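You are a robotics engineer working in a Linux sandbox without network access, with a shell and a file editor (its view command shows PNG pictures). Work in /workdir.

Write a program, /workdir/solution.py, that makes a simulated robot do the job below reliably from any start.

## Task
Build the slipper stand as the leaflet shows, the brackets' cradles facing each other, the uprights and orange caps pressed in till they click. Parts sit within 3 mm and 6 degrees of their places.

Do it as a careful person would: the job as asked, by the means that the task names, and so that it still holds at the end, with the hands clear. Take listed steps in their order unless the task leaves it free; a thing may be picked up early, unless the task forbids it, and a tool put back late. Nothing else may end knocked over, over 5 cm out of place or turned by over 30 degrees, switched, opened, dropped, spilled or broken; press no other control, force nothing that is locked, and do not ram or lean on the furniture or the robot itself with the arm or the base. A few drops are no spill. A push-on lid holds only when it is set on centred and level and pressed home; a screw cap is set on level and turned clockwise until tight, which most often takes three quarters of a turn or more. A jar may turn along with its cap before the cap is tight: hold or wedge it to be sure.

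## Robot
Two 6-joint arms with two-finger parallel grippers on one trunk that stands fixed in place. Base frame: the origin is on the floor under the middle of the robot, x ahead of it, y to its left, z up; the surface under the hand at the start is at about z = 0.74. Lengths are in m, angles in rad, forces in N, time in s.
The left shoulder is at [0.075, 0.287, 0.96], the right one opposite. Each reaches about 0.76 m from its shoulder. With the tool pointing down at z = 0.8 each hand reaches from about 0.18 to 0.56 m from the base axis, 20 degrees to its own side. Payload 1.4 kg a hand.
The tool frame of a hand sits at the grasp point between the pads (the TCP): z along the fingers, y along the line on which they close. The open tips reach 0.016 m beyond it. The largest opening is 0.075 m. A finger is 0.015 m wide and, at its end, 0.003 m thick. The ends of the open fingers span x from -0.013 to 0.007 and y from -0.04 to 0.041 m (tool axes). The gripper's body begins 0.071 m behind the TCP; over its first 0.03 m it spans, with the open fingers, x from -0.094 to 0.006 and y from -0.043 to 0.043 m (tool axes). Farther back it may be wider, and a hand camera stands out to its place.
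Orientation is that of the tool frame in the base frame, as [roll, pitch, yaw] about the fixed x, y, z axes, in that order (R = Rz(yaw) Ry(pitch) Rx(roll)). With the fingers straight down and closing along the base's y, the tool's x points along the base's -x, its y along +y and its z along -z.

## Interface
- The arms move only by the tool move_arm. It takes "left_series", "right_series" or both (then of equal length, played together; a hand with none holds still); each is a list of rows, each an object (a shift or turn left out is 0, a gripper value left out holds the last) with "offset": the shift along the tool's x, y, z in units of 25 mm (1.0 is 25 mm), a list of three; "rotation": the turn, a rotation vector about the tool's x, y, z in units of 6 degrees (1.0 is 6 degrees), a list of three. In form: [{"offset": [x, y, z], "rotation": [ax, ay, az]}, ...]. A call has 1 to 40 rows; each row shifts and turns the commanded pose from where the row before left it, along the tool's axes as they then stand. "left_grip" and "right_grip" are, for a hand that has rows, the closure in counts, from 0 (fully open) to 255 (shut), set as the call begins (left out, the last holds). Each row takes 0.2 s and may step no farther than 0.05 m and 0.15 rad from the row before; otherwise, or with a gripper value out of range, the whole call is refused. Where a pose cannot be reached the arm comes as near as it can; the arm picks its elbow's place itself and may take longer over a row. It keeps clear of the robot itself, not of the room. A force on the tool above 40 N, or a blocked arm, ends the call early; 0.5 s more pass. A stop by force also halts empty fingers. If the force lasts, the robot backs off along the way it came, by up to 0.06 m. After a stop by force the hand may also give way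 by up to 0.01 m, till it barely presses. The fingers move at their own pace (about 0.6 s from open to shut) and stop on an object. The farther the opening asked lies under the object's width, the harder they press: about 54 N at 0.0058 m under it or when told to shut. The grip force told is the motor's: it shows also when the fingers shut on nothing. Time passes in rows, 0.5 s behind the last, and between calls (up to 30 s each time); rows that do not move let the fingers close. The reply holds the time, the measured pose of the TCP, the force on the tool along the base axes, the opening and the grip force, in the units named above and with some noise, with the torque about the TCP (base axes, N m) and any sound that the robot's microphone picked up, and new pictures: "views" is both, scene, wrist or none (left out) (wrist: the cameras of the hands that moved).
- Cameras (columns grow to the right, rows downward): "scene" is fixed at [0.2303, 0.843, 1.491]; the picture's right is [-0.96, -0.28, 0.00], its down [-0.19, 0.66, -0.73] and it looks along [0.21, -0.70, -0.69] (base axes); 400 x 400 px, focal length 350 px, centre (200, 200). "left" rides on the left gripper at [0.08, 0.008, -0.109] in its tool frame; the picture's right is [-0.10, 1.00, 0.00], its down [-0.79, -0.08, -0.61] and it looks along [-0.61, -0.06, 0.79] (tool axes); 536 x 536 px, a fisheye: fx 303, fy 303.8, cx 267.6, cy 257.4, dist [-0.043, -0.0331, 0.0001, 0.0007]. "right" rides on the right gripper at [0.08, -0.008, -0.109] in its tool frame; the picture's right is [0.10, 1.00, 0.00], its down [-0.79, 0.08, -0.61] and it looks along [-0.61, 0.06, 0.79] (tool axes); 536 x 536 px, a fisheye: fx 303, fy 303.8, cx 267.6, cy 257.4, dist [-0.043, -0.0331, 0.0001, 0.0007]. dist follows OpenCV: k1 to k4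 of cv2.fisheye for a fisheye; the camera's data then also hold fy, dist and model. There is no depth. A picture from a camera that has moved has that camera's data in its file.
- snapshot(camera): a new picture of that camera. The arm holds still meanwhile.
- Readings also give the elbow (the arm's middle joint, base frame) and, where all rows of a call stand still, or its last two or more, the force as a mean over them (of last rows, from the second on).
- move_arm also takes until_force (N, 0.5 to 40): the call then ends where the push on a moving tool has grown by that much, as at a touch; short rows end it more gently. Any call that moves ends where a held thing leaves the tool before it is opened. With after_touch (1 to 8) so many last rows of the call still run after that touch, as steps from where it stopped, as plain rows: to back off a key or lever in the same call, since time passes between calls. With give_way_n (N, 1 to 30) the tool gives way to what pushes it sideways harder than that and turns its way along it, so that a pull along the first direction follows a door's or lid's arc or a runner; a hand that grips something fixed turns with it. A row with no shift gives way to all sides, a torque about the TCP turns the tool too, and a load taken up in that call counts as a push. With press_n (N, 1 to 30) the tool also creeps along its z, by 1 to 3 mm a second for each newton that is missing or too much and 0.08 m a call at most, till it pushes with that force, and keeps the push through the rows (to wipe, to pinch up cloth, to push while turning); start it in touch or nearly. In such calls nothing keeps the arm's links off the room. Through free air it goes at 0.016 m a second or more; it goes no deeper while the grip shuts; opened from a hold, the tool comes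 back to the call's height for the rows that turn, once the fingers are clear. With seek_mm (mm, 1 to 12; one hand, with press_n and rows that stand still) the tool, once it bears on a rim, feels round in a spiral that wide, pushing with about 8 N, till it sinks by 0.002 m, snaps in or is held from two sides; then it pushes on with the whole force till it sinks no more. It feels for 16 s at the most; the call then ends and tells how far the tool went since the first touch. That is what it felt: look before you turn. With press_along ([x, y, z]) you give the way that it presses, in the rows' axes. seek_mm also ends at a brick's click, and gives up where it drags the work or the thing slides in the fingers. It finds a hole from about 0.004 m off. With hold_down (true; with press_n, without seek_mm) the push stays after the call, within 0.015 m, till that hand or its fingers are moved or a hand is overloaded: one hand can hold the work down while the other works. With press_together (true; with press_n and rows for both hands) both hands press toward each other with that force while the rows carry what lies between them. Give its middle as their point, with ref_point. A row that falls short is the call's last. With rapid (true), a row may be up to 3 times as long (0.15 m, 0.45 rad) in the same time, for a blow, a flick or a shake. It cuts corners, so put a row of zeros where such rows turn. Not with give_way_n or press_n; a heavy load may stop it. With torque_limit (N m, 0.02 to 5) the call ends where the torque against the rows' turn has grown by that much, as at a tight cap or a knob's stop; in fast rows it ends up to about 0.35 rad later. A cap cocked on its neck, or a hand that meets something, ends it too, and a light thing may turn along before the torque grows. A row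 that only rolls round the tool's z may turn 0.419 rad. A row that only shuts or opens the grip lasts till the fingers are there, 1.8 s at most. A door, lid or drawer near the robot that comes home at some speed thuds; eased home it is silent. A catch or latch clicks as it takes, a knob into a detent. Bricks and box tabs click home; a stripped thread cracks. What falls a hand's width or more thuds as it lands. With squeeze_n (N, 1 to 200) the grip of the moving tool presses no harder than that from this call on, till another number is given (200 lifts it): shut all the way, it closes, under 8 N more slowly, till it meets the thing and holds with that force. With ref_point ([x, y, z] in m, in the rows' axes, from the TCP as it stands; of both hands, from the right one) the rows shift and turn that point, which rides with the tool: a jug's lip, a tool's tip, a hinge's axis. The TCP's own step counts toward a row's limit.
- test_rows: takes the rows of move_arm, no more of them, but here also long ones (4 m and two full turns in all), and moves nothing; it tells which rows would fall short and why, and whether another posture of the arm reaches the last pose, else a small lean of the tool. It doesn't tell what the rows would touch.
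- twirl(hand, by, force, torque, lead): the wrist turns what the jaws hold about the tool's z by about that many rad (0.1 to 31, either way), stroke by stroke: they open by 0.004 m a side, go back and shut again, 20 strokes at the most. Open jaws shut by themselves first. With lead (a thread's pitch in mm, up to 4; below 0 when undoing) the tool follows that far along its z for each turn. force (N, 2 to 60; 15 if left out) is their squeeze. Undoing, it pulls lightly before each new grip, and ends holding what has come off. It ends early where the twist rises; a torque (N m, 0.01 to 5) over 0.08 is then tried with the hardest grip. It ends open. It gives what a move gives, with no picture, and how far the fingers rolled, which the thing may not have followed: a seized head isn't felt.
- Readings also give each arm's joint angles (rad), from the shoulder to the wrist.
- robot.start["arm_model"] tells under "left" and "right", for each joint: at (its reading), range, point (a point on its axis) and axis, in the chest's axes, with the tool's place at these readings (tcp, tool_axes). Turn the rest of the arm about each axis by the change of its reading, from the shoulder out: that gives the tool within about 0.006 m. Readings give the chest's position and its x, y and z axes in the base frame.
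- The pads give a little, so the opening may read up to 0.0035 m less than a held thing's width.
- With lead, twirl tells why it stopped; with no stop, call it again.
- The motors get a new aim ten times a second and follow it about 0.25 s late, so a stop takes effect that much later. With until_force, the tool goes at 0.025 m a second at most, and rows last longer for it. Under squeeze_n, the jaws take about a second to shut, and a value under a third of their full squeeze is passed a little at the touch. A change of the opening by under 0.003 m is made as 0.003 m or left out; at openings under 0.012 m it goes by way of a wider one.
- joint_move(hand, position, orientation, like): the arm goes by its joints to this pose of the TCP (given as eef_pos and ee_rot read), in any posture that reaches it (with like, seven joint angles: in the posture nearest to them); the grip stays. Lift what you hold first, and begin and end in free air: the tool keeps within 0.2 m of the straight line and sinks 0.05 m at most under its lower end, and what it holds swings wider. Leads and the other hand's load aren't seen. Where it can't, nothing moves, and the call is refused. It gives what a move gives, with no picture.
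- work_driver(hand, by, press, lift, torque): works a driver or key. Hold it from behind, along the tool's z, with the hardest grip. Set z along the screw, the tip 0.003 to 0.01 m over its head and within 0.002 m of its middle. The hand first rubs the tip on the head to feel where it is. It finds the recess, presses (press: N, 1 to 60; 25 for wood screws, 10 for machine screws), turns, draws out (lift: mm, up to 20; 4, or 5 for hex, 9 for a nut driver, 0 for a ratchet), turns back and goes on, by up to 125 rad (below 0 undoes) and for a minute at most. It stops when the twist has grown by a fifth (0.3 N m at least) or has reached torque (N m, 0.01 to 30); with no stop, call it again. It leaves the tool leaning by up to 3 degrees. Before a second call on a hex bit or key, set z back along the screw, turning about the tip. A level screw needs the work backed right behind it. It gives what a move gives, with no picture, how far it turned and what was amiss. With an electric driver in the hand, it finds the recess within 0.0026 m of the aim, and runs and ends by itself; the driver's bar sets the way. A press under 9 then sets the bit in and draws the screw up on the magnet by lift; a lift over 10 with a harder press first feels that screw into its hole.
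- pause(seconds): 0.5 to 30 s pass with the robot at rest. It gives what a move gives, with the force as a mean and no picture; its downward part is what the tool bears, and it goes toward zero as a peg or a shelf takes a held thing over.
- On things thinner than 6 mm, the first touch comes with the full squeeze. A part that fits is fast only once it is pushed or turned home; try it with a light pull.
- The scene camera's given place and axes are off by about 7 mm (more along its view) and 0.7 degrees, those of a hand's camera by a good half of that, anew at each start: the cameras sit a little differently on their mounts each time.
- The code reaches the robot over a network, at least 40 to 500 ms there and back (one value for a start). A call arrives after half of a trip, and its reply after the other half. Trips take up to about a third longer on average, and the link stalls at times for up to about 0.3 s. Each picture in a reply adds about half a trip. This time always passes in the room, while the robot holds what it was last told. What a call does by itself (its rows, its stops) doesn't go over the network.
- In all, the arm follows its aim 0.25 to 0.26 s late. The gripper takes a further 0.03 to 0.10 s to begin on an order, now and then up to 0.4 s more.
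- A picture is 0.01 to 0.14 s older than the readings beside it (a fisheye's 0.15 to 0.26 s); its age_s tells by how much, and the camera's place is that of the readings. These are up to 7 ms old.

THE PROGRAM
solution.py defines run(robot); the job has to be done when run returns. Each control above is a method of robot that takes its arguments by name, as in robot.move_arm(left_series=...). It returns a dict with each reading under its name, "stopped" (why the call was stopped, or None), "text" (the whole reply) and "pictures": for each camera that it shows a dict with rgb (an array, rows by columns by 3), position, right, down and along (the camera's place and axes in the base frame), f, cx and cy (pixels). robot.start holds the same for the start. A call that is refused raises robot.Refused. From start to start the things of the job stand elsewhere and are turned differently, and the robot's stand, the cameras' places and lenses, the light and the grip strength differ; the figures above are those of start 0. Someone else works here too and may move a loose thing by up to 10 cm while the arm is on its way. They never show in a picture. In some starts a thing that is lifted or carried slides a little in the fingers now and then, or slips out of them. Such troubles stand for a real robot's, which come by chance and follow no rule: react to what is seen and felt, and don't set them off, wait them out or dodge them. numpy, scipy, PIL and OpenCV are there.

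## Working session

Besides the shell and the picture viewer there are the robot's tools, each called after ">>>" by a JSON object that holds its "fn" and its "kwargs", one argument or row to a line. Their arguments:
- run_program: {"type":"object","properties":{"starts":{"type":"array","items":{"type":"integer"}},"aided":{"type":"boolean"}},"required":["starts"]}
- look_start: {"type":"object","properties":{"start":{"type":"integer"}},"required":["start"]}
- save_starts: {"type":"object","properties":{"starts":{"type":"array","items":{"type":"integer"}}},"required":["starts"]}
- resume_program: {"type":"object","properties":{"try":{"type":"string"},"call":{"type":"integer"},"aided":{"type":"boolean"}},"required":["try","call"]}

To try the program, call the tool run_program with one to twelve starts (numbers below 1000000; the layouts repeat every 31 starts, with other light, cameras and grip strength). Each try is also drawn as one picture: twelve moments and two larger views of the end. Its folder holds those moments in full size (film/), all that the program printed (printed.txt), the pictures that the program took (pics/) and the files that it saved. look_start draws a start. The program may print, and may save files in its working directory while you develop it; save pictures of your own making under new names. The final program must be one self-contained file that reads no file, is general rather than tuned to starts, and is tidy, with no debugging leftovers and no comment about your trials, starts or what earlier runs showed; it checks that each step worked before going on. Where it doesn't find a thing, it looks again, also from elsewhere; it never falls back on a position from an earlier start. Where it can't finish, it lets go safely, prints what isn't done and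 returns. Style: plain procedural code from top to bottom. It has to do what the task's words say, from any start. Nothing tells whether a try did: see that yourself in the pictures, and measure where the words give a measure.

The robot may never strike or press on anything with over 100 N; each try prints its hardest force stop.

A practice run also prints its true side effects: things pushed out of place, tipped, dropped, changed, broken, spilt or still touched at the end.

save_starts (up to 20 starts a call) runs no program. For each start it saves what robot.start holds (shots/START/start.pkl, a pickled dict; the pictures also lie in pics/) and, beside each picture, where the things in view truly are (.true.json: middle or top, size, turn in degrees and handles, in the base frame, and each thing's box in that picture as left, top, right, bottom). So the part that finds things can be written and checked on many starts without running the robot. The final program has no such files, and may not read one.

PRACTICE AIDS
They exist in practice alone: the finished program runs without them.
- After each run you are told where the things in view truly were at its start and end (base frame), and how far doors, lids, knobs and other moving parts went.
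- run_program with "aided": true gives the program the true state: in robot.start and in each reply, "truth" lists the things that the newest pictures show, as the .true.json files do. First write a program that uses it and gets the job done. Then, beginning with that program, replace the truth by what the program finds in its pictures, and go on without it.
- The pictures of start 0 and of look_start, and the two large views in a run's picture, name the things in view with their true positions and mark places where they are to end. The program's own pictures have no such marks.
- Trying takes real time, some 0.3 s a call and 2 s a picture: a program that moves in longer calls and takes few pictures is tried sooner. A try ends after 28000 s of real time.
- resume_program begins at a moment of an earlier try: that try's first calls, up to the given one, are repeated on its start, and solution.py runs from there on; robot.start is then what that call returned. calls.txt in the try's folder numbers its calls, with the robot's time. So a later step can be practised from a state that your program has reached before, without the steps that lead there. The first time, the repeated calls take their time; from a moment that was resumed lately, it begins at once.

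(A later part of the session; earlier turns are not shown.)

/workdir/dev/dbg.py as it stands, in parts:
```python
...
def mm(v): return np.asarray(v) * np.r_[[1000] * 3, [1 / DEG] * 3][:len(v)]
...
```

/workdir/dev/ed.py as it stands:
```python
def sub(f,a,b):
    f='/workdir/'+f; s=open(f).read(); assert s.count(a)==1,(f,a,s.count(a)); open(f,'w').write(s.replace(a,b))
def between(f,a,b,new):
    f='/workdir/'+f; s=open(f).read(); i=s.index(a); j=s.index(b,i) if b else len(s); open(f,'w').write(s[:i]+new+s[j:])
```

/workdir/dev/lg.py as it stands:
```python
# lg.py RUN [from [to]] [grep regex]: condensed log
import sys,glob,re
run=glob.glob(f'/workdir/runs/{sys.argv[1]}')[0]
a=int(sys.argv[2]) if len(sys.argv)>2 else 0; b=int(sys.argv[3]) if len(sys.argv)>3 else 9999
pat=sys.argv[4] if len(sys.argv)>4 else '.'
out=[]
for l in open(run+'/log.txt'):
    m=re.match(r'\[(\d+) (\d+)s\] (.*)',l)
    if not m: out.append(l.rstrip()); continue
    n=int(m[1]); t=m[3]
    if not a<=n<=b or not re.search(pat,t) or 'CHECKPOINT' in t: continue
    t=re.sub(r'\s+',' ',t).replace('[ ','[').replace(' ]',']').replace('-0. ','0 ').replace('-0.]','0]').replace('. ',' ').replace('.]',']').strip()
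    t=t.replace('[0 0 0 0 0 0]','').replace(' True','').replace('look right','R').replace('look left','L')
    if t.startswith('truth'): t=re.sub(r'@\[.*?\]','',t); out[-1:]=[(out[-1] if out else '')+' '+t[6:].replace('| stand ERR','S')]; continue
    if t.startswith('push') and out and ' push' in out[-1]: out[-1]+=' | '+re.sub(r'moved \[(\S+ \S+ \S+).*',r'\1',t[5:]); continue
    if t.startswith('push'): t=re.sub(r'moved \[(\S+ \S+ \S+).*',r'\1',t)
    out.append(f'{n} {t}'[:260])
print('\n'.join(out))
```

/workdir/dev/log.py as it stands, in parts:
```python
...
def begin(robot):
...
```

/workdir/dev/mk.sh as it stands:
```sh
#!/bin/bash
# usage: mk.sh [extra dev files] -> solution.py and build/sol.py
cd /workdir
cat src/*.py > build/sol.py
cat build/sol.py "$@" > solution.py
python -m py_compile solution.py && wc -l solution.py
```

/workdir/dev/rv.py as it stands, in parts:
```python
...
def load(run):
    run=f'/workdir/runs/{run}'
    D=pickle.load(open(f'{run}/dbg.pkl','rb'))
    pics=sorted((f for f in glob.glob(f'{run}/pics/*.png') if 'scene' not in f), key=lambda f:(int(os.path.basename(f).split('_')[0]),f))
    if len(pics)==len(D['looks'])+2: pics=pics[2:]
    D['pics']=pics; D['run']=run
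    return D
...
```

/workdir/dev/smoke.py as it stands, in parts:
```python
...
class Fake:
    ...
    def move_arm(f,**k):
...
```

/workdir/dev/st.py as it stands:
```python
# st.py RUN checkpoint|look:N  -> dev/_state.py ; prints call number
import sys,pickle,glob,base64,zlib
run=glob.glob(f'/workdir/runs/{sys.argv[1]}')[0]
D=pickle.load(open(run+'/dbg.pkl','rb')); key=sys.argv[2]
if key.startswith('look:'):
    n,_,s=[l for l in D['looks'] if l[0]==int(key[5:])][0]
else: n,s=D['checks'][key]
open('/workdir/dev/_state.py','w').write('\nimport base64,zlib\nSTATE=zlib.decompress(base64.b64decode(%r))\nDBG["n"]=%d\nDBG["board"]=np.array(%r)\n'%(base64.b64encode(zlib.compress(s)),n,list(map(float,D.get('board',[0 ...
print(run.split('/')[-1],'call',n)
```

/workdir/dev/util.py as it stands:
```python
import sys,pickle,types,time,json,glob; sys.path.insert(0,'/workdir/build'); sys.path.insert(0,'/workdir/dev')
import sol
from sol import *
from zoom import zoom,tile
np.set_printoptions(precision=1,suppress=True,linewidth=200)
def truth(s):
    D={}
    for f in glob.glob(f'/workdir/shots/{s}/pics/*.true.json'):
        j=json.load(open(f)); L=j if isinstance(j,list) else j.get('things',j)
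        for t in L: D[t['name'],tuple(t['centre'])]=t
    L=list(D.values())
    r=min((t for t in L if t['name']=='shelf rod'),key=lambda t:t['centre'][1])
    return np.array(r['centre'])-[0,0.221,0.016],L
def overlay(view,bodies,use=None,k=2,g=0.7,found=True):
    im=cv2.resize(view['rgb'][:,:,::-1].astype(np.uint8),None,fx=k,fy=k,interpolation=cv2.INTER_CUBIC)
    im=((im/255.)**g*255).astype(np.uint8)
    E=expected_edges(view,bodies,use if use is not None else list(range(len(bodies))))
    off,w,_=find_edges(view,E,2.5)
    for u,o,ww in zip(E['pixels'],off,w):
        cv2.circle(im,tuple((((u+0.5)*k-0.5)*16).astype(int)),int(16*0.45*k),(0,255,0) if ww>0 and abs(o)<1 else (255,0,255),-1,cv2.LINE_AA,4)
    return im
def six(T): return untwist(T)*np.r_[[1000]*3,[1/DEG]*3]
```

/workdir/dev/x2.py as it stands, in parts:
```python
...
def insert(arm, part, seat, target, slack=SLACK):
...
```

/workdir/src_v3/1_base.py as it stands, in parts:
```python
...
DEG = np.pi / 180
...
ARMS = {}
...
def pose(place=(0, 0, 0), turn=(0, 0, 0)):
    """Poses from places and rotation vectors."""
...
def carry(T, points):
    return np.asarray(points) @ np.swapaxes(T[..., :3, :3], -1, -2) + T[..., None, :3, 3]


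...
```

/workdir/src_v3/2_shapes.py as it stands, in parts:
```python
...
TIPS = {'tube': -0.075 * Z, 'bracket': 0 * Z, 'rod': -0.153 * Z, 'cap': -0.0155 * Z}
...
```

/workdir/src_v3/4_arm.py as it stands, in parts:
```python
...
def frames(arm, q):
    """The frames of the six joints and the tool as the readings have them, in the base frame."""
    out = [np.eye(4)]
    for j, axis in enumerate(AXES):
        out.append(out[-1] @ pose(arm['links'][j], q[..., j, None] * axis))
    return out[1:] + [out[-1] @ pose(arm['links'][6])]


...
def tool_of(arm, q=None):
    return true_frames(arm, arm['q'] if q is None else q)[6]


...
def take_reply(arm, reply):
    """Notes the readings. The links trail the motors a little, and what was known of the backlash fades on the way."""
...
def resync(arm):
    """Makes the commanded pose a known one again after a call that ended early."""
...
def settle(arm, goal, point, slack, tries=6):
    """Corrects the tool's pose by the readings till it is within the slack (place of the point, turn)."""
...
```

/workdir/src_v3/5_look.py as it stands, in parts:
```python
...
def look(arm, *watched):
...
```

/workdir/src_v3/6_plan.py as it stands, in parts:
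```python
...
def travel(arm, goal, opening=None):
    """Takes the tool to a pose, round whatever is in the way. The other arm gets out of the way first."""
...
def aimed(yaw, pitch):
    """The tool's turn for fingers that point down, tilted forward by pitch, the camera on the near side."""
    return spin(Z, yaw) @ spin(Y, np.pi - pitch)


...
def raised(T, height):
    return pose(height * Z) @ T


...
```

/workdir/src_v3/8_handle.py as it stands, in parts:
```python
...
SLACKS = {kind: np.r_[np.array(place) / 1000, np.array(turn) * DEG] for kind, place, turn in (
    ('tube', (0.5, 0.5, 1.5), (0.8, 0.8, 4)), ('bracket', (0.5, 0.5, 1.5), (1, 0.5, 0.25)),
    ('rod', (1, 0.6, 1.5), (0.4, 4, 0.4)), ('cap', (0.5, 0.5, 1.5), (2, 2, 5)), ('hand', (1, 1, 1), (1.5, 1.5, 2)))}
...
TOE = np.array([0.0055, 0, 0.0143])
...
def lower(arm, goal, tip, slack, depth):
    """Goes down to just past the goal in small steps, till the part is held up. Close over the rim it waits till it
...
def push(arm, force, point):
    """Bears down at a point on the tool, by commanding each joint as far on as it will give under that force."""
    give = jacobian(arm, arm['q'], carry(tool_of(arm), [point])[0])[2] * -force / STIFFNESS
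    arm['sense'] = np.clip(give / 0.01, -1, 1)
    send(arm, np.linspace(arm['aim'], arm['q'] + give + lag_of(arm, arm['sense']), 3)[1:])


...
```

```bash
cd /workdir && ls runs | tail -20 && python dev/lg.py 013_start1 0 200 | cut -c1-240
```

```text
010_start14
010_start27
010_start30
010_start8
011_start1
011_start11
011_start14
011_start27
011_start30
011_start8
012_start1
012_start11
012_start14
012_start27
012_start30
012_start8
013_start1
013_start11
013_start27
013_start8
4 travel left 8s miss [1.9 -0.8 1.8] q [-31 19 95 70 -19 79] w 0.0302
5 L 0.99 jump [6.2 -4.5 3.1] stand [0.4 -0.1 0]
6 travel left 4s miss [-0.4 -0.5 0.2] q [-3 32 88 66 -9 66] w 0.0302
7 L 0.95 jump [-1.2 1.6 0] stand [0 0.1 0]
8 travel left 3s miss [0.3 -0.5 1.5] q [-21 33 96 63 -5 28] w 0.0302
9 L 0.95 jump [-0.3 1.3 -0.5] stand [-0.1 0.1 0]
11 travel right 12s miss [-2 0.6 1.3] q [-2 23 89 67 -20 88] w 0.0302
12 R 0.90 jump [6 -1.2 2.6] stand [-0.1 -0.1 0]
13 travel right 9s miss [2.3 1.8 1.9] q [19 15 102 68 7 -49] w 0.0302
14 R 0.69 jump [0.5 2.3 -0.9] stand [0 0.1 0]
15 travel right 6s miss [2.1 1.8 -1] q [25 38 73 70 20 -83] w 0.0302
16 R 0.82 jump [0.4 -0.3 -0.2] stand [0 0 0]
16 PICK_OUT 3 cpu 12 bracket10 [35, -275, 0, 0, 0, 10, 0, -10, 0]; bracket11 [35, -215, 0, 0, 0, 10, 0, 10, 0]; cap12 [-104, -353, 15, 0, 0, 10, 0, 10, 0]; cap13 [-103, -246, 16, 0, 0, 10, 0, 10, 0]; cap14 [-16, -374, 15, 0, 0, 10, 0, 10, 0
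16 PLAN tube3 right cost 18.7 grasp [-2 -1 -13 -31 117 18] to [125 150 101 0 0 20] final cpu 1
18 travel right 30s miss [2.1 -0.3 2.6] q [-25 11 143 -20 -45 -34] w 0.0302
19 R 0.82 jump [-1.8 2.4 -2.2] stand [-0.1 0 0] | tube3 75/80 [0.2 0.2 -0.1 -0.1 0.1 0] tube3 ERR[0.2 0.2 -0.1] y-90.0 t0 S[0.1 0.1 0]@[3
21 R 0.81 jump [-0.4 0 -1.4] stand [0 0 0] | tube3 56/64  tube3 ERR[0.2 0.2 -0.1] y-90.0 t0 S[0.1 0.1 0]@[3
22 settle [2 -0.1 -0.2 0.1 -0.1 0.2] -> [2 -0.1 -0.2 0.1 -0.1 0.2] n 0
26 settle [4.6 1.4 -5.4 0.1 -0.1 0.2] -> [-2 -0.2 -0.3 0.2 0.1 0.4] n 4 False
28 PICK w 0.0119
29 R 0.81 jump [-0.6 1 -0.6] stand [0 0 0] | tube3 47/55 [-0.1 0 0 0 0 0] tube3 ERR[0.8 -0.2 -0.5] y-90.0 t1 S[0.1 0.1 0]@[3
31 travel right 15s miss [-1.7 0 -12.3] q [46 65 44 9 -3 -1] w 0.0119
32 R 0.83 jump [-0.5 -5.3 -7.5] stand [0.7 -1.9 0] | tube3 38/59 [-1.5 -0.2 -0.8 0 0 0.1] tube3 ERR[0.4 -2 1] y-70.0 t1 S[0.8 -1.7 0]
34 R 0.82 jump [-0.3 -1.3 -1.2] stand [0 -0.1 0] | tube3 52/58 [2 0.1 1.1 0 0 0] tube3 ERR[-0.2 -1.7 -1.5] y-70.0 t0 S[0.8 -1.8 0]
36 settle [2.2 1.4 0 0.3 -0.3 -0.1] -> [-0.8 0.1 3.5 -0.1 0.2 0.4] n 2
43 lower (-1.4 -1.3 -25.3) (0.6 0.2 -21.6) (0.9 0.1 -21.5) (-0.3 -0.2 -22.1) (0.2 0.5 -15.9) (0.2 0.3 -15.8) (0.4 0.2 -15.4) end [0.4 0.2 -15.4 0.3 0.1 0.2] F [-4.5 -4.8 4.3]
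44 push 5 -4.4 -2.8 -11.1 | 9 -1.4 0.7 -1.6
45 PRESS False
46 push 13 -1.4 -1.2 -6 | 17 -2.6 0.1 -3.8
48 TEXT move_arm stopped in row 2 (right hand): the arm was blocked; the commanded pose is now the measured one
48 push 21 1.3 -2.7 4.3
49 TEXT move_arm heard: snap / stopped in row 8 (right hand): the arm was blocked; the commanded pose is now the measured one
49 push 25 -9.6 -8.5 -5.9
49 PRESS
50 push 0 8.8 8.5 5.7
50 PUT
51 push 0 5.5 6 0.2
54 R 0.82 jump [0.6 -1.1 -0.7] stand [0 0.9 0] | tube3 71/92 [0.2 0.5 0 0.1 0 0] tube3 ERR[1.8 -1.2 0] y-73.0 t0 S[2.7 -2 0]
54 MOVED tube3 clicked fresh
54 PLAN tube2 right cost 12.3 grasp [-2 0 17 -12 140 4] to [-64 149 101 0 0 50] final cpu 1
56 travel right 17s miss [-9.4 -5.6 6.9] q [2 6 127 7 -4 -6] w 0.0281
57 R 0.85 jump [2.7 4.1 1.8] stand [-1.9 1.6 -0.2] | tube2 57/109 [-1.2 4.3 -0.2 -2.9 -0.8 0] tube2 ERR[3.8 0.3 -0.2] y-90.0 t5 S[0.9 -0.4 0]
59 R 0.85 jump [-0.2 -1.4 0.4] stand [-0.1 0.1 0] | tube2 45/91 [-0.4 1.3 -0.1 -1 -0.3 0] tube2 ERR[1.4 0.6 -0.3] y-89.0 t5 S[0.8 -0.4 0]
59 PICK False w 0.0281
59 MOVED tube2
59 PLAN tube5 right cost 12.3 grasp [-2 0 17 0 140 0] to [-66 151 101 0 0 60] final cpu 1
60 travel right 7s miss [-0.5 -11.2 7.9] q [-4 20 110 10 -2 -4] w 0.0281
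61 R 0.86 jump [0 1.7 0.9] stand [-0.6 0.6 -0.1] | tube5 78/85 [0.1 0.5 0 -0.5 0 0] tube5 ERR[-2.9 0.5 0] y-90.0 t2 S[0.2 0.3 0]
63 R 0.87 jump [-1.7 0.4 -1.3] stand [0 0 0] | tube5 9/92  tube5 ERR[1.1 -4.5 0] y-93.0 t5 S[0.2 0.3 0]
63 PICK False w 0.0281
63 MOVED tube5
63 PLAN tube5 right cost 12.3 grasp [-2 0 17 0 140 0] to [-66 152 101 0 0 60] final cpu 1
64 travel right 9s miss [-2.5 -13.1 -4] q [-24 41 77 58 -18 96] w 0.0311
65 R 0.78 jump [2.3 -0.6 -0.4] stand [0 0 0]
67 travel right 14s miss [-10.7 -16.5 -3.1] q [21 28 88 55 28 -101] w 0.0311
68 R 0.83 jump [-0.1 -1.5 0.1] stand [0 0 0]
68 LOST tube5
68 PICK_OUT 2 cpu 1 tube5 None;
68 INSPECT tube5 [([-122, -387, 9, -5, 8, -3, -9, -5, 1], 0), ([-107, -394, 8, 5, -8, 2, 9, 5, 0], 0), ([-104, -387, 0, -1, 3, 10, -9, -5, 0], 0)]
69 travel right 5s miss [-3.5 -8.1 -2.6] q [23 47 62 74 19 -77] w 0.0311
70 R 0.80 jump [1.6 0.1 0.2] stand [0 0 0]
71 travel right 3s miss [-17.6 -12.5 -16.5] q [5 43 60 72 11 -86] w 0.0311
72 R 0.65 jump [-0.8 0.9 -0.5] stand [0 0 0]
72 PICK_OUT 2 cpu 1 tube5 None;
74 travel right 13s miss [-15.9 -6.5 -11.6] q [-27 44 64 70 -18 82] w 0.0311
75 R 0.76 jump [0.2 0.2 -0.9] stand [0 0 0]
75 PICK_OUT 3 cpu 1 tube5 None;
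77 travel right 14s miss [-13.6 -9.1 -15.7] q [34 39 73 65 19 -85] w 0.0311
78 R 0.91 jump [0.3 -0.1 0.5] stand [-0.2 -0.1 0]
78 PICK_OUT 3 cpu 1 tube5 None;
79 travel right 7s miss [-15.2 -12 0.5] q [11 15 106 61 9 -60] w 0.0311
80 R 0.75 jump [1 0.9 0.2] stand [0 0 0]
80 PICK_OUT 3 cpu 1 tube5 None;
81 travel right 6s miss [-6.8 -5.7 -3.5] q [34 26 90 69 5 -36] w 0.0311
82 R 0.74 jump [1.9 -0.1 0.3] stand [0 0 0]
82 PICK_OUT 3 cpu 1 tube5 None;
83 travel right 6s miss [3.1 -7.4 -5.9] q [31 37 70 51 -4 -9] w 0.0311
84 R 0.92 jump [-1 0.1 -0.2] stand [0 -0.4 0]
84 PICK_OUT 3 cpu 1 tube5 None;
85 travel right 6s miss [-11.7 -9.4 -13.3] q [30 39 67 74 -9 59] w 0.0311
86 R 0.94 jump [1.5 0.3 0.2] stand [0 0 -0.1]
86 PICK_OUT 3 cpu 1 tube5 None;
88 travel left 16s miss [-3 -8.5 3.6] q [-20 32 81 50 3 8] w 0.0302
89 L 0.93 jump [-2 -0.4 -0.3] stand [0.4 0.1 0]
89 PICK_OUT 3 cpu 1 tube5 None;
90 travel left 6s miss [-3.2 -7 10.8] q [-40 22 96 66 -1 59] w 0.0302
91 L 0.98 jump [0.1 -0.4 0.9] stand [0 0.2 0]
91 PICK_OUT 3 cpu 1 tube5 None;
93 travel left 12s miss [-4.2 -9.3 -1.7] q [19 40 74 68 19 -91] w 0.0302
94 L 0.91 jump [0.6 -1.5 -0.9] stand [0 0.1 0]
94 PICK_OUT 3 cpu 1 tube5 None;
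96 travel left 11s miss [-3.5 -5.2 1] q [-24 13 110 64 -10 64] w 0.0302
97 L 0.95 jump [-0.6 -0.4 0.7] stand [-0.1 0.1 0]
97 PICK_OUT 3 cpu 1 tube5 None;
98 travel left 7s miss [-0.6 -7.5 -1.6] q [-2 44 67 72 -21 86] w 0.0302
99 L 0.97 jump [0.2 -2.7 -0.8] stand [0 0 0]
99 PICK_OUT 3 cpu 1 tube5 None;
100 travel left 7s miss [-5.4 -3.1 -2] q [22 25 89 68 -1 12] w 0.0302
101 L 0.89 jump [-0.2 0.2 1.1] stand [-0.1 0.1 0]
101 PICK_OUT 3 cpu 1 tube5 None;
101 SEARCH False
101 PLAN tube2 right cost 12.4 grasp [-2 -1 17 -36 136 13] to [-66 152 101 0 0 30] final cpu 1
103 travel right 12s miss [-3.3 -5.8 -12.6] q [-29 38 88 62 -26 70] w 0.0311
104 R 0.76 jump [1 -0.3 -0.1] stand [0 0 0]
105 travel right 8s miss [-7.6 -6.8 -0.6] q [11 33 63 72 -3 -19] w 0.0311
106 R 0.81 jump [-0.8 -1.2 0.9] stand [0 -0.1 0]
106 LOST tube2
106 PICK_OUT 2 cpu 1 tube2 None; tube5 None;
106 INSPECT tube2 [([-115, -396, -1, 2, -10, 1, 10, 2, -2], 0), ([-101, -398, -5, -2, 10, -1, -10, -3, -1], 0), ([-104, -391, -4, 0, 1, 10, -10, -2, 0], 0)]
107 travel right 5s miss [-12.7 -7.4 1] q [27 35 77 69 9 -73] w 0.0311
108 R 0.72 jump [0 -0.9 -0.2] stand [-0.1 0.1 0]
109 travel right 4s miss [-9.3 -6.9 -6.8] q [12 38 70 73 9 -58] w 0.0311
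110 R 0.66 jump [1.2 1.5 0.3] stand [0.1 -0.1 0]
110 PICK_OUT 2 cpu 1 tube2 None; tube5 None;
111 travel right 5s miss [-3.1 -1.8 -8.6] q [14 40 63 69 -7 -46] w 0.0311
112 R 0.64 jump [-0.3 -2.6 0] stand [0 0 0]
112 PICK_OUT 3 cpu 1 tube2 None; tube5 None;
113 travel right 9s miss [-12.7 -6.6 -17.4] q [-5 39 62 65 5 24] w 0.0311
114 R 0.71 jump [-0.2 1.7 -0.3] stand [0 0 0]
114 PICK_OUT 3 cpu 1 tube2 None; tube5 None;
115 travel right 7s miss [-50.4 -0.4 3.5] q [-7 24 99 55 -16 63] w 0.0316
116 R 0.80 jump [0.9 0.1 -0.1] stand [0.1 0.1 0]
116 PICK_OUT 3 cpu 1 tube2 None; tube5 None;
117 travel right 4s miss [-6.2 -8.6 5.8] q [-25 24 95 67 -5 46] w 0.0311
118 R 0.70 jump [3.3 0.2 -0.1] stand [0 0 0]
118 PICK_OUT 3 cpu 1 tube2 None; tube5 None;
119 travel right 9s miss [-3.9 0.3 -10.6] q [28 38 67 54 -8 -19] w 0.0311
120 R 0.89 jump [0.7 -0.7 -0.1] stand [-0.4 -0.3 0]
120 PICK_OUT 3 cpu 1 tube2 None; tube5 None;
121 travel right 4s miss [-15.1 -11.4 -9.8] q [42 40 64 72 -3 12] w 0.0311
122 R 0.96 jump [0.7 0.8 -0.8] stand [0 -0.3 0]
122 PICK_OUT 3 cpu 1 tube2 None; tube5 None;
124 travel left 15s miss [4.8 -3.5 5.2] q [-22 32 82 50 -1 -3] w 0.0302
125 L 0.90 jump [-0.3 1.4 -0.3] stand [0.2 -0.2 0]
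125 PICK_OUT 3 cpu 1 tube2 None; tube5 None;
126 travel left 6s miss [-1.1 -6.3 3.2] q [-3 24 100 64 19 -74] w 0.0302
127 L 0.97 jump [1.1 -0.2 0.6] stand [0.2 0.1 0]
127 PICK_OUT 3 cpu 1 tube2 None; tube5 None;
128 travel left 5s miss [-4.9 -1.4 -5.3] q [19 40 74 68 20 -93] w 0.0302
129 L 0.92 jump [0.3 0.2 -1.3] stand [0 0.2 0]
129 PICK_OUT 3 cpu 1 tube2 None; tube5 None;
131 travel left 11s miss [0.5 -3.7 3.9] q [-30 27 97 72 -15 47] w 0.0302
132 L 0.95 jump [0.5 -0.1 -0.2] stand [-0.2 0 0]
132 PICK_OUT 3 cpu 1 tube2 None; tube5 None;
133 travel left 6s miss [4.2 -3.9 2.3] q [-9 38 87 58 -30 90] w 0.0302
134 L 0.98 jump [-0.1 -1 -0.9] stand [0 0 0]
134 PICK_OUT 3 cpu 1 tube2 None; tube5 None;
135 travel left 8s miss [-7.1 -2.4 -3.5] q [25 25 88 68 0 -6] w 0.0302
136 L 0.91 jump [0.7 0.1 1.1] stand [0.1 0.3 0]
136 PICK_OUT 3 cpu 1 tube2 None; tube5 None;
136 SEARCH False
136 PLAN tube4 right cost 12.2 grasp [-2 0 17 -12 140 4] to [-66 152 101 0 0 50] final cpu 0
138 travel right 12s miss [0.7 -10.3 -11.1] q [2 17 111 11 -5 -7] w 0.0281
139 R 0.75 jump [0 0.9 -0.3] stand [-0.1 0.1 0] | tube4 72/88 [-0.2 1.3 0 -1 -0.2 0] tube4 ERR[-0.2 0.3 0] y-90.0 t2 S[1.2 1.3 0]
141 R 0.75 jump [0.2 1 0.1] stand [-0.1 0.1 0] | tube4 81/94 [0.3 -1.3 0.1 0.8 0.2 0] tube4 ERR[2.1 1 0.1] y-90.0 t0 S[1.1 1.4 0]
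143 settle [-2 -5.3 -9.9 1.2 0.9 -0.7] -> [-0.5 0.3 -1.1 0.9 -0.2 0.3] n 1
145 settle [1.5 0.7 -6.7 0.9 -0.2 0.3] -> [0.1 -0.6 0.5 0.3 -0.4 0] n 2
147 PICK w 0.0119
148 R 0.79 jump [-0.1 -1.5 -0.4] stand [-0.1 0.1 0] | tube4 47/60 [0 0 0 0.1 0 -0.1] tube4 ERR[3.3 1.4 0.3] y-89.0 t2 S[1 1.4 0]
149 travel right 7s miss [-5.9 -2.8 -3.5] q [60 48 58 32 -2 3] w 0.0119
150 R 0.87 jump [-1.8 -0.6 -2.1] stand [-0.1 -0.5 0] | tube4 37/45 [-0.6 0.1 -0.6 -0.1 0 0.1] tube4 ERR[1 2.8 -0.2] y-40.0 t1 S[0.9 1 0]
152 R 0.86 jump [-0.1 -0.5 -0.5] stand [0 -0.1 0] | tube4 28/42 [0.4 0.1 0.4 -0.1 0 0.1] tube4 ERR[1.4 2.3 -1.1] y-40.0 t2 S[0.9 0.8 0]
156 settle [-8.5 -13.1 -14.5 -1.8 0.1 -0.2] -> [-0.2 -0.1 -0.6 0.8 -1 -0.2] n 4
162 lower (0.6 1.2 -19.1) (0.8 0.7 -19.2) (0.2 -0.0 -5.9) (0.4 -0.1 -0.5) (0.4 -0.5 -0.2) (0.7 -0.8 -0.4) end [0.7 -0.8 -0.4 2.2 -1.4 -0.6] F [-1.9 -2.8 6.9]
163 push 5 0.4 1.5 0 | 9 -1.4 -0.4 1.1
164 PRESS False
165 push 13 -0.9 -0.6 0 | 17 -2.5 -1.3 0 | 21 -1 -0.6 -0.3 | 25 -1.6 0 -1 | 29 -2.3 -2.5 -6.8
169 PRESS False
170 TEXT move_arm right hand out of reach, approached as far as the arm can: row 5 (row 5: the arm is stretched; short by 0.012 m and 0.017 rad)
171 push 0 5.4 -0.6 3.9
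172 R 0.88 jump [0.2 -1.1 5.2] stand [-1.3 2.6 -0.9] | tube4 20/41 [0.1 -0.4 0.1 0 0 0] tube4 ERR[1.7 0 -0.9] y-37.0 t2 S[4.6 0.4 0]
174 R 0.88 jump [-1.3 -2.1 -6.6] stand [-1.3 -1.3 -0.1] | tube4 19/46 [0.1 0.2 0.1 0 0 0] tube4 ERR[1.9 -0.5 0.6] y-35.0 t2 S[3.3 0.1 0]
178 settle [5.3 10.2 9.8 8.6 -5.1 -3.8] -> [3.9 7.2 -7.1 7.5 -4.6 -3.4] n 4 False
180 lower (-5.0 -7.2 -38.8) (-1.5 -2.6 -46.1) end [-1.5 -2.6 -46.1 5.3 -3.2 -3.4] F [-0.9 -0.8 0.4]
181 push 5 -6.2 -12.3 -13.2 | 9 -7.3 -11.6 -10.4
182 PRESS False
183 push 0 0.4 -0.4 -0.5
184 R 0.88 jump [-0.6 -0.3 -0.6] stand [-0.2 -0.2 0] | tube4 19/46  tube4 ERR[1.5 -0.2 -0.2] y-35.0 t4 S[3.1 0.9 0]
184 feel [0.2 0.5 -1.3] ERR[1.7 0.2 -1.5]@[-72 146 121] y-35.0 t4
186 R 0.88 jump [0 -1 -0.7] stand [-0.2 -0.2 0] | tube4 22/49  tube4 ERR[2.2 0.1 -1.5] y-35.0 t3 S[2.9 0.7 0]
190 settle [8.1 15.3 -4.2 8.7 -5.6 -3.3] -> [-15.1 -24.1 -30.4 1 -0.9 -3.8] n 4 False
192 lower (-1.9 -3.6 -60.7) (0.7 -0.2 -61.8) end [0.7 -0.2 -61.8 4.3 -3.4 -3.9] F [2.3 3.2 -1.4]
193 push 5 -15.8 -28.3 -34.3
193 PRESS False
194 push 0 -5.5 -8.7 -16.2
195 R 0.92 jump [0.1 1.4 0.2] stand [-0.2 -0.4 0] | tube4 24/54  tube4 ERR[0.8 -2.1 -2] y-34.0 t7 S[2.7 0.3 0]
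197 R 0.90 jump [-0.2 -0.6 -0.4] stand [0 0.3 0] | tube4 17/49  tube4 ERR[1.7 0.2 -1.9] y-34.0 t7 S[2.7 0.6 0]
198 travel right 4s miss [-7 1.5 22.7] q [61 50 59 30 2 4] w 0.0122
199 R 0.93 jump [-0.3 1.4 0] stand [-0.1 -0.4 0] | tube4 16/41  tube4 ERR[2.1 -0.3 -2.3] y-38.0 t6 S[2.6 0.2 0]
```

```bash
cd /workdir && cat dev/blk.py dev/rv.py dev/smoke.py dev/nud3.py
```

```text
import sys; sys.path.insert(0,'/workdir/dev')
from rv import *
np.set_printoptions(precision=0)
rows=[]
for run in sorted(glob.glob('/workdir/runs/01[23]*')):
    D=load(run.split('/')[-1]); restore(D['looks'][0][2]); C=[c for c in D['calls'] if c[1]!='snapshot']
    for p,c,x in zip(C,C[1:],C[2:]):
        r=c[2]
        for h,arm in ARMS.items():
            a0,a1=c[3][h][0],x[3][h][0]
            if np.abs(a1-a0).max()==0 and not (r['stopped'] and h in r['text'].split('stopped')[-1][:40]): continue
            M=read_pose(r,h); d=untwist(inv(M)@frames(arm,a1)[6]); d0=untwist(inv(read_pose(p[2],h))@frames(arm,a0)[6])
            rows.append((run[-11:],c[0],h,r['stopped'],norm(d[:3])*1000,norm(d[3:])/DEG,norm(d0[:3])*1000,norm(d0[3:])/DEG,r[h+'_ft_force'],(a0-joints(arm,read_pose(p[2],h)))*1000,(a1-joints(arm,M))*1000))
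for r in rows:
    if r[3]: print('STOP',r[0],r[1],r[2],r[3][:30],'before: %.0f mm %.0f deg'%r[6:8],r[9],r[8])
ok=[r for r in rows if not r[3]]
for r in sorted(ok,key=lambda r:-r[4])[:10]: print(r[0],r[1],r[2],'%.0f mm %.0f deg'%r[4:6],r[10],r[8])
print()
for r in sorted(ok,key=lambda r:-r[5])[:6]: print(r[0],r[1],r[2],'%.0f mm %.0f deg'%r[4:6],r[10],r[8])
# review looks of a run
import sys; sys.path.insert(0,'/workdir/dev')
from util import *
from PIL import Image
import os
def load(run):
    run=f'/workdir/runs/{run}'
    D=pickle.load(open(f'{run}/dbg.pkl','rb'))
    pics=sorted((f for f in glob.glob(f'{run}/pics/*.png') if 'scene' not in f), key=lambda f:(int(os.path.basename(f).split('_')[0]),f))
    if len(pics)==len(D['looks'])+2: pics=pics[2:]
    D['pics']=pics; D['run']=run
    return D
def picture(f):
    j=json.load(open(f[:-4]+'.json')); j['rgb']=np.array(Image.open(f).convert('RGB')); return j
def restore(s):
    a,p,extra=pickle.loads(s); ARMS.clear(); ARMS.update(a); PARTS[:]=p
    for k,v in extra.items():
        g=getattr(sol,k); g.clear(); (g.update if isinstance(g,dict) else g.extend)(v)
def upgrade():
    for p in PARTS:
        if 'firm' not in p: p['firm']=p['done'] or p['kind'] in('tube','rod') and p['pose'] is not None and p['arm'] is None and p['hold'] is None
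def at(D,n,do=True,hand=None):
    """n: call number, or (None,k) for the k-th look"""
    k=n[1] if isinstance(n,tuple) else [i for i,l in enumerate(D['looks']) if l[0]==n and hand in (None,l[1])][0]
    _,hand,s,w=D['looks'][k]; restore(s); upgrade(); f=D['pics'][k]; assert hand in f,(f,hand)
    v=new_view(picture(f)); arm=ARMS[hand]
    if do: v['sure']=locate(arm,v,[PARTS[i-1] for i in w])
    else: v['camera']=camera_of(arm,arm['q'])
    return arm,v
def crop(v,im,p,r,k):
    u=project(v,carry(inv(v['camera']),[p]))[0]; u=np.clip(u,r,536-r).astype(int)
    return im[(u[1]-r)*k:(u[1]+r)*k,(u[0]-r)*k:(u[0]+r)*k]
def plain(v,k,g=0.7):
    im=cv2.resize(v['rgb'][:,:,::-1].astype(np.uint8),None,fx=k,fy=k,interpolation=cv2.INTER_CUBIC)
    return ((im/255.)**g*255).astype(np.uint8)
def wire(v,im,shape,T,k,col=(0,255,0)):
    eye=carry(inv(T),[v['camera'][:3,3]])[0]
    for s in shape:
        front=s['planes'][:,:3]@eye+s['planes'][:,3]>0
        for a,b,f,g in s['edges']:
            if (front[f] or front[g]) and (front[f]!=front[g] or s['planes'][f,:3]@s['planes'][g,:3]<0.5):
                P=carry(T,np.linspace(s['corners'][a],s['corners'][b],max(2,int(norm(s['corners'][a]-s['corners'][b])/0.0015))))
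                way=unit(P-v['camera'][:3,3]); d=cast([(shape,T)],v['camera'][:3,3],way)[0]
                P=P[d>norm(P-v['camera'][:3,3],axis=1)-0.0005]
                for u in project(v,carry(inv(v['camera']),P)): cv2.circle(im,tuple((((u+0.5)*k-0.5)*16).astype(int)),14,col,-1,cv2.LINE_AA,4)
    return im
# smoke.py START : runs solution.py's control flow on a kinematic fake robot (vision stubbed by truth)
import sys,os,pickle,time; sys.path.insert(0,'/workdir'); sys.path.insert(0,'/workdir/dev')
import numpy as np, solution as S, world
from solution import *
s=int(sys.argv[1]); os.chdir('/tmp')
S.dump=lambda:open('/tmp/log.txt','w').write('\n'.join(S.LOG))
start=pickle.load(open(f'/workdir/shots/{s}/start.pkl','rb'))
board=pose(world.world(s)); true=[p['pose'] for p in world.PARTS]
rng=np.random.default_rng(s)
class Fake:
    class Refused(Exception): pass
    def __init__(f): f.start=start; f.T={h:read_pose(start,h) for h in ('left','right')}; f.w={'left':.075,'right':.075}; f.t=0; f.snap=False
    def reply(f):
        r=dict(stopped=None,text='heard: snap' if f.snap else '',time_s=f.t); f.snap=False
        for h,T in f.T.items():
            r.update({h+'_eef_pos':T[:3,3],h+'_ee_rot':Rotation.from_matrix(T[:3,:3]).as_euler('xyz'),h+"_grip_width":f.w[h],h+"_joint angles":np.insert(joints(ARMS[h],T)*ARMS[h]["signs"],2,0)+UPRIGHT,h+'_ft_force':[0,0,0]})
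        return r
    def move_arm(f,**k):
        for h in f.T:
            for row in k.get(h+'_series',[]):
                assert np.isfinite(row['offset']).all() and norm(row['offset'])<=2 and norm(row['rotation'])*6*DEG<=.15
                f.T[h]=f.T[h]@pose(np.array(row['offset'])*.025,np.array(row['rotation'])*6*DEG); f.t+=.2
            if h+'_grip' in k:
                w=.075*(1-k[h+'_grip']/255); fr=sys._getframe()
                while fr and fr.f_code.co_name!='pick': fr=fr.f_back
                if w==0 and fr: w=fr.f_locals['width']-.001
                elif w==0 and ARMS[h]['held']: w=f.w[h]
                f.w[h]=w
        f.t+=.7; return f.reply()
    def joint_move(f,**k): return f.reply()
    def snapshot(f,camera):
        p=dict(start['pictures'][camera])
        if camera!='scene':
            C=f.T[camera]@ARMS[camera]['mount']; p.update(position=C[:3,3],right=C[:3,0],down=C[:3,1],along=C[:3,2])
        return dict(pictures={camera:p},text='')
fake=Fake()
S.FRICTION*=0.01
def locate(arm,view,watched=()):
    view['share']=1
    for p in PARTS: p['seen']=(50,50)
    return True
def pick_out(views):
    for p,T in zip(PARTS,true):
        if p['pose'] is None: p['pose']=T
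def push(arm,force,point):
    if force>rng.uniform(8,45) and force>9: fake.snap=True
    S.send(arm,[arm['aim']])
S.locate=locate; S.pick_out=pick_out; S.push=push; S.measure_mount=lambda a,v:None; S.find_board=lambda v,i:(board,1)
cur={}
old=S.inspect
def inspect(p): cur['T']=p['pose']; old(p)
S.tried=lambda part,T,*a:(99,T,(50,50))
def identify(p,line,views): S.DEBUG.append([]); return 99,cur['T']
S.inspect=inspect; S.identify=identify
t=time.time(); S.run(fake)
print(s,'robot %.0fs'%fake.t,'cpu %.0f'%(time.time()-t),'done',sum(p['done'] for p in PARTS)-1, 'plans',sum('PLAN' in l for l in S.LOG))
import sys,re; sys.path.insert(0,'/workdir/dev')
from rv import *
D=load(sys.argv[1]); restore(D['looks'][0][2]); C=[c for c in D['calls'] if c[1]!='snapshot']; h=sys.argv[2]
arm=ARMS[h]; arm['errors']*=0; arm['board']=np.eye(4)
I=lambda v:' '.join('%4d'%x for x in np.round(np.asarray(v)*1000))
for c in C:
    if not int(sys.argv[3])<=c[0]<=int(sys.argv[4]): continue
    r=c[2]; a=(np.array(r[h+'_joint angles'])[JOINTS]-(0,0,0,0,np.pi/2,0))*((-1,1,1,1,-1,-1) if h=='left' else 1)
    nx=[x for x in D['calls'] if x[0]==c[0]+1][0]; aim=nx[3][h][0]
    J=jacobian(arm,a,frames(arm,a)[6][:3,3]); tau=J.T@np.r_[r[h+'_ft_force'],r[h+'_ft_torque']]
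    print(c[0],'t%.1f'%r['time_s'],'q',I(a),'| lag',I(aim-a),'| ft lag',I(-tau/STIFFNESS),'| tip',I(frames(arm,a)[6][:3,3]))
```

```bash
cd /workdir && python - <<'E'
import sys; sys.path.insert(0,'dev')
from ed import *
sub('dev/st.py',"n,_,s=[l for l in D['looks'] if l[0]==int(key[5:])][0]","n,_,s,_=[l for l in D['looks'] if l[0]==int(key[5:])][0]")
E
python dev/st.py 013_start1 look:34; python dev/blk.py 2>&1 | head -24; sed -n 44,52p runs/013_start1/calls.txt | cut -c1-200
python - <<'E'
import pickle
D=pickle.load(open('/workdir/runs/013_start1/dbg.pkl','rb'))
c=[c for c in D['calls'] if c[0]==48][0]
print(repr(c[3]['right'][0].tolist()))
print(c[2]['text'])
E
```

```text
013_start1 call 34
STOP /012_start1 373 right stopped in row 1 (right hand): before: 58 mm 11 deg [ 12.  68.  41.  88. -33.  -6.] [-2.6, -0.3, -0.9]
STOP 012_start11 218 left stopped in row 2 (left hand):  before: 24 mm 4 deg [ 0.  7. 66. -9. -2. -2.] [1.1, -0.4, 0.3]
STOP 012_start14 809 left stopped in row 9 (left hand):  before: 23 mm 2 deg [  3. -37.  -9.  19.  16.   2.] [1.0, -0.2, -0.6]
STOP /013_start1 48 right stopped in row 2 (right hand): before: 221 mm 33 deg [  1. 166.  96. 322.  16.   2.] [-5.6, -7.2, 0.6]
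STOP /013_start1 49 right stopped in row 8 (right hand): before: 0 mm 0 deg [-0.  1. -2. -0. -0. -0.] [-4.5, -4.4, 4.3]
STOP 013_start11 585 right stopped in row 2 (right hand): before: 192 mm 35 deg [  0. 164. 125. 323. -41.   7.] [-0.3, 0.3, 1.3]
012_start11 385 right 303 mm 16 deg [ -119.   496.   886. -1496.  -317.  -179.] [1.2, -1.0, -2.5]
012_start11 462 right 223 mm 33 deg [  3. 167.  92. 325.  -2.   2.] [-1.0, -3.5, 21.6]
/012_start1 57 right 221 mm 33 deg [  2. 165.  97. 317.  -5.  -3.] [0.2, 0.1, 17.9]
/013_start1 47 right 221 mm 33 deg [  1. 166.  96. 322.  16.   2.] [2.4, 1.3, 19.5]
013_start11 81 right 219 mm 34 deg [  2. 154. 110. 323.  -5.   6.] [1.4, 1.7, 18.4]
013_start11 584 right 192 mm 35 deg [  0. 164. 125. 323. -41.   7.] [1.1, 1.0, 23.3]
012_start11 461 right 191 mm 28 deg [  2. 141.  77. 279.  -0.   1.] [-2.3, -5.2, 16.1]
/012_start1 56 right 189 mm 28 deg [  0. 138.  88. 260.  -5.  -2.] [0.5, 0.5, 16.6]
012_start30 57 right 183 mm 28 deg [  2. 151.  95. 248.  19.  -1.] [1.8, 0.5, 19.8]
013_start27 84 right 182 mm 29 deg [  0. 147. 106. 255.  17.  -3.] [-0.5, 0.4, 19.1]

/012_start1 573 right 156 mm 43 deg [  69.   74.   46.  515. -404.   91.] [20.0, -10.0, 6.3]
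/012_start1 572 right 150 mm 42 deg [  73.   74.   43.  491. -392.   86.] [20.3, -11.3, 6.6]
/012_start1 571 right 143 mm 40 deg [  57.   75.   40.  470. -378.   82.] [17.9, -9.6, 6.8]
/012_start1 574 right 133 mm 39 deg [  36.   65.    9.  471. -380.   93.] [13.4, -9.2, 1.0]
/012_start1 570 right 134 mm 39 deg [  34.   73.   40.  450. -362.   77.] [16.8, -7.8, 4.9]
/012_start1 575 right 137 mm 39 deg [  62.   71.   22.  460. -370.   96.] [16.2, -9.8, 2.3]
44 119.4 s move_arm
45 120.4 s move_arm
46 121.5 s move_arm
47 122.6 s move_arm
48 124.2 s move_arm
49 126.9 s move_arm
50 128.0 s move_arm
51 129.0 s move_arm
52 130.9 s move_arm
[0.8171492955888365, 1.3719365154731769, 0.9319648056906661, 0.3866234025244693, -0.04754915549769704, 0.002619736088698006]
time_s: 124.2
left_eef_pos: [0.2838, 0.4082, 1.0671]
left_ee_rot: [-3.133, 0.487, -2.677]
left_ft_force: [0.0, 0.1, 0.0]
left_ft_torque: [0.0, 0.01, 0.0]
left_grip_width: 0.0302
left_grasp_force: 0.1
left_joint angles: [-0.456, -0.312, 0.0, 1.763, 1.204, 1.566, 0.009]
left_elbow: [0.005, 0.273, 1.2109]
right_eef_pos: [0.5318, 0.2133, 0.8496]
right_ee_rot: [3.081, 1.07, -2.33]
right_ft_force: [-5.6, -7.2, 0.6]
right_ft_torque: [0.02, -0.03, 0.03]
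right_grip_width: 0.0119
right_grasp_force: 58.4
right_joint angles: [0.813, 1.168, 0.0, 0.885, 0.017, 1.511, 0.0]
right_elbow: [0.24, -0.1089, 1.064]
right joints allow a turn about the tool's z of: [2.094, -2.094]
chest position: [-0.0001, 0.0001, 0.9602]
chest axes: [[1.0, -0.0001, 0.0], [0.0001, 1.0, 0.0], [0.0, 0.0, 1.0]]
stops so far: 1
stopped in row 2 (right hand): the arm was blocked; the commanded pose is now the measured one
```

```bash
cd /workdir && cat > dev/z1.py <<'E'
def run(robot):
    robot = begin(robot)
    arm = ARMS['right']; part = arm['held']
    arm['aim'] = np.array([0.8171492955888365, 1.3719365154731769, 0.9319648056906661, 0.3866234025244693, -0.04754915549697704, 0.002619736088698006])
    arm['command'] = frames(arm, arm['aim'])[6]
    take_reply(arm, robot.start)
    tip = carry(part['hold'], [TIPS['tube']])[0]
    def show(tag): print(tag, ((arm['aim'] - arm['motors']) * 1000).round(), arm['force'], mm(tool_of(arm)[:3, 3]), arm['stopped'], arm['heard'], [l for l in arm['text'].split('\n') if 'reach' in l or 'press' in l])
    show('start')
    def resync_(arm): pass
    globals()['resync'] = resync_
    for f in np.arange(17.5, 30, 0.75):
        push(arm, f, tip); show(f)
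        if arm['stopped']: break
E
dev/mk.sh dev/dbg.py dev/_state.py dev/log.py dev/z1.py
```

```text
1731 solution.py
```

>>> {"fn": "resume_program", "kwargs": {
  "try": "013_start1",
  "call": 47
}}

```text
start 1: the program ran to its end; ended at 125 s after 2 calls; force stops 0; side effects: rack upright is still touched; picture: runs/014_start1/film.png
truly, at the start (base frame, m): side bracket middle [0.455, -0.155, 0.772], turned -90.0 degrees; side bracket middle [0.455, -0.214, 0.772], turned 90.0 degrees; shelf rod middle [0.42, 0.281, 0.768], turned 0.0 degrees; shelf rod middle [0.42, 0.336, 0.768], turned 0.0 degrees; shelf rod middle [0.42, 0.391, 0.768], turned 0.0 degrees; shelf rod middle [0.42, 0.446, 0.768], turned 0.0 degrees; upright tube middle [0.455, -0.285, 0.827], turned -90.0 degrees; upright tube middle [0.455, -0.345, 0.827], turned -90.0 degrees; upright tube middle [0.535, -0.285, 0.827], turned -90.0 degrees; upright tube middle [0.535, -0.345, 0.827], turned -90.0 degrees; corner cap middle [0.317, -0.186, 0.764], turned 38.0 degrees; corner cap middle [0.404, -0.314, 0.764], turned -165.0 degrees; corner cap middle [0.332, -0.363, 0.764], turned 177.0 degrees; corner cap middle [0.316, -0.293, 0.764], turned 69.0 degrees; slipper stand bottom middle [0.45, 0.06, 0.775], turned -90.0 degrees; slipper stand board middle [0.42, 0.06, 0.755], turned -90.0 degrees
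truly, at the end (base frame, m): side bracket middle [0.455, -0.155, 0.772], turned -90.0 degrees; side bracket middle [0.455, -0.214, 0.772], turned 90.0 degrees; shelf rod middle [0.42, 0.281, 0.768], turned 0.0 degrees; shelf rod middle [0.42, 0.336, 0.768], turned 0.0 degrees; shelf rod middle [0.42, 0.391, 0.768], turned 0.0 degrees; shelf rod middle [0.42, 0.446, 0.768], turned 0.0 degrees; upright tube middle [0.455, -0.285, 0.827], turned -90.0 degrees; upright tube middle [0.541, 0.207, 0.854], turned -72.0 degrees; upright tube middle [0.535, -0.285, 0.827], turned -90.0 degrees; upright tube middle [0.535, -0.345, 0.827], turned -90.0 degrees; corner cap middle [0.317, -0.186, 0.764], turned 38.0 degrees; corner cap middle [0.404, -0.314, 0.764], turned -165.0 degrees; corner cap middle [0.332, -0.363, 0.764], turned 177.0 degrees; corner cap middle [0.316, -0.293, 0.764], turned 69.0 degrees; slipper stand bottom middle [0.447, 0.057, 0.775], turned -90.0 degrees; slipper stand board middle [0.42, 0.06, 0.755], turned -90.0 degrees
start [  1. 164. 101. 319.  15.   1.] [ 1.   0.4 19.7] [117.1 147.1  82.1] None  []
17.5 [  2. 170. 107. 326.  15.  -1.] [ 1.   1.1 22.1] [117.2 146.8  81.3] None  []
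18.25 [  5. 206.  66. 397.  11.   1.] [-4.2 -4.  -1.5] [118.4 145.3  83.3] stopped in row 2 (right hand): the arm was blocked; the commanded pose is now the measured one heard: snap []
```

```bash
cd /workdir && python dev/st.py 013_start1 tube && cat > dev/z2.py <<'E'
def run(robot):
    robot = begin(robot)
    arm = ARMS['left']
    def show(tag): print(tag, ((arm['aim'] - arm['motors']) * 1000).round(), 'lead %.0f' % (1000 * norm((frames(arm, arm['aim'])[6] - frames(arm, arm['motors'])[6])[:3, 3])), arm['force'], mm(tool_of(arm)[:3, 3]), arm['stopped'], arm['heard'], [l for l in arm['text'].split('\n') if 'reach' in l or 'press' in l])
    top = pose((0.06, -0.15, 0.039))
    turn = aimed(-40 * DEG, 20 * DEG) @ pose(-TOE)
    travel(arm, raised(top @ turn, 0.03), 0)
    look(arm)
    settle(arm, raised(top @ turn, 0.004), TOE, SLACKS['hand'] * (1, 1, 2, 2, 2, 2))
    lower(arm, raised(top @ turn, -0.004), TOE, SLACKS['hand'], 0.006)
    show('start'); print(arm['q'] / DEG)
    for f in [5, 10, 14] + list(np.arange(16, 36, 1.)):
        push(arm, f, TOE); show(f)
        if arm['stopped']: break
    resync(arm); show('resync')
    for k in range(4):
        down = tool_of(arm)[2, :3] * -1
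        r = robot.move_arm(left_series=[{'offset': [0, 0, 0]}] * 15, press_n=30, press_along=down.tolist())
        take_reply(arm, r); show('built-in'); print(r['time_s'], r['left_ft_force'], r['text'].split('\n')[-2:])
E
dev/mk.sh dev/dbg.py dev/_state.py dev/log.py dev/z2.py
```

```text
013_start1 call 16
1736 solution.py
```

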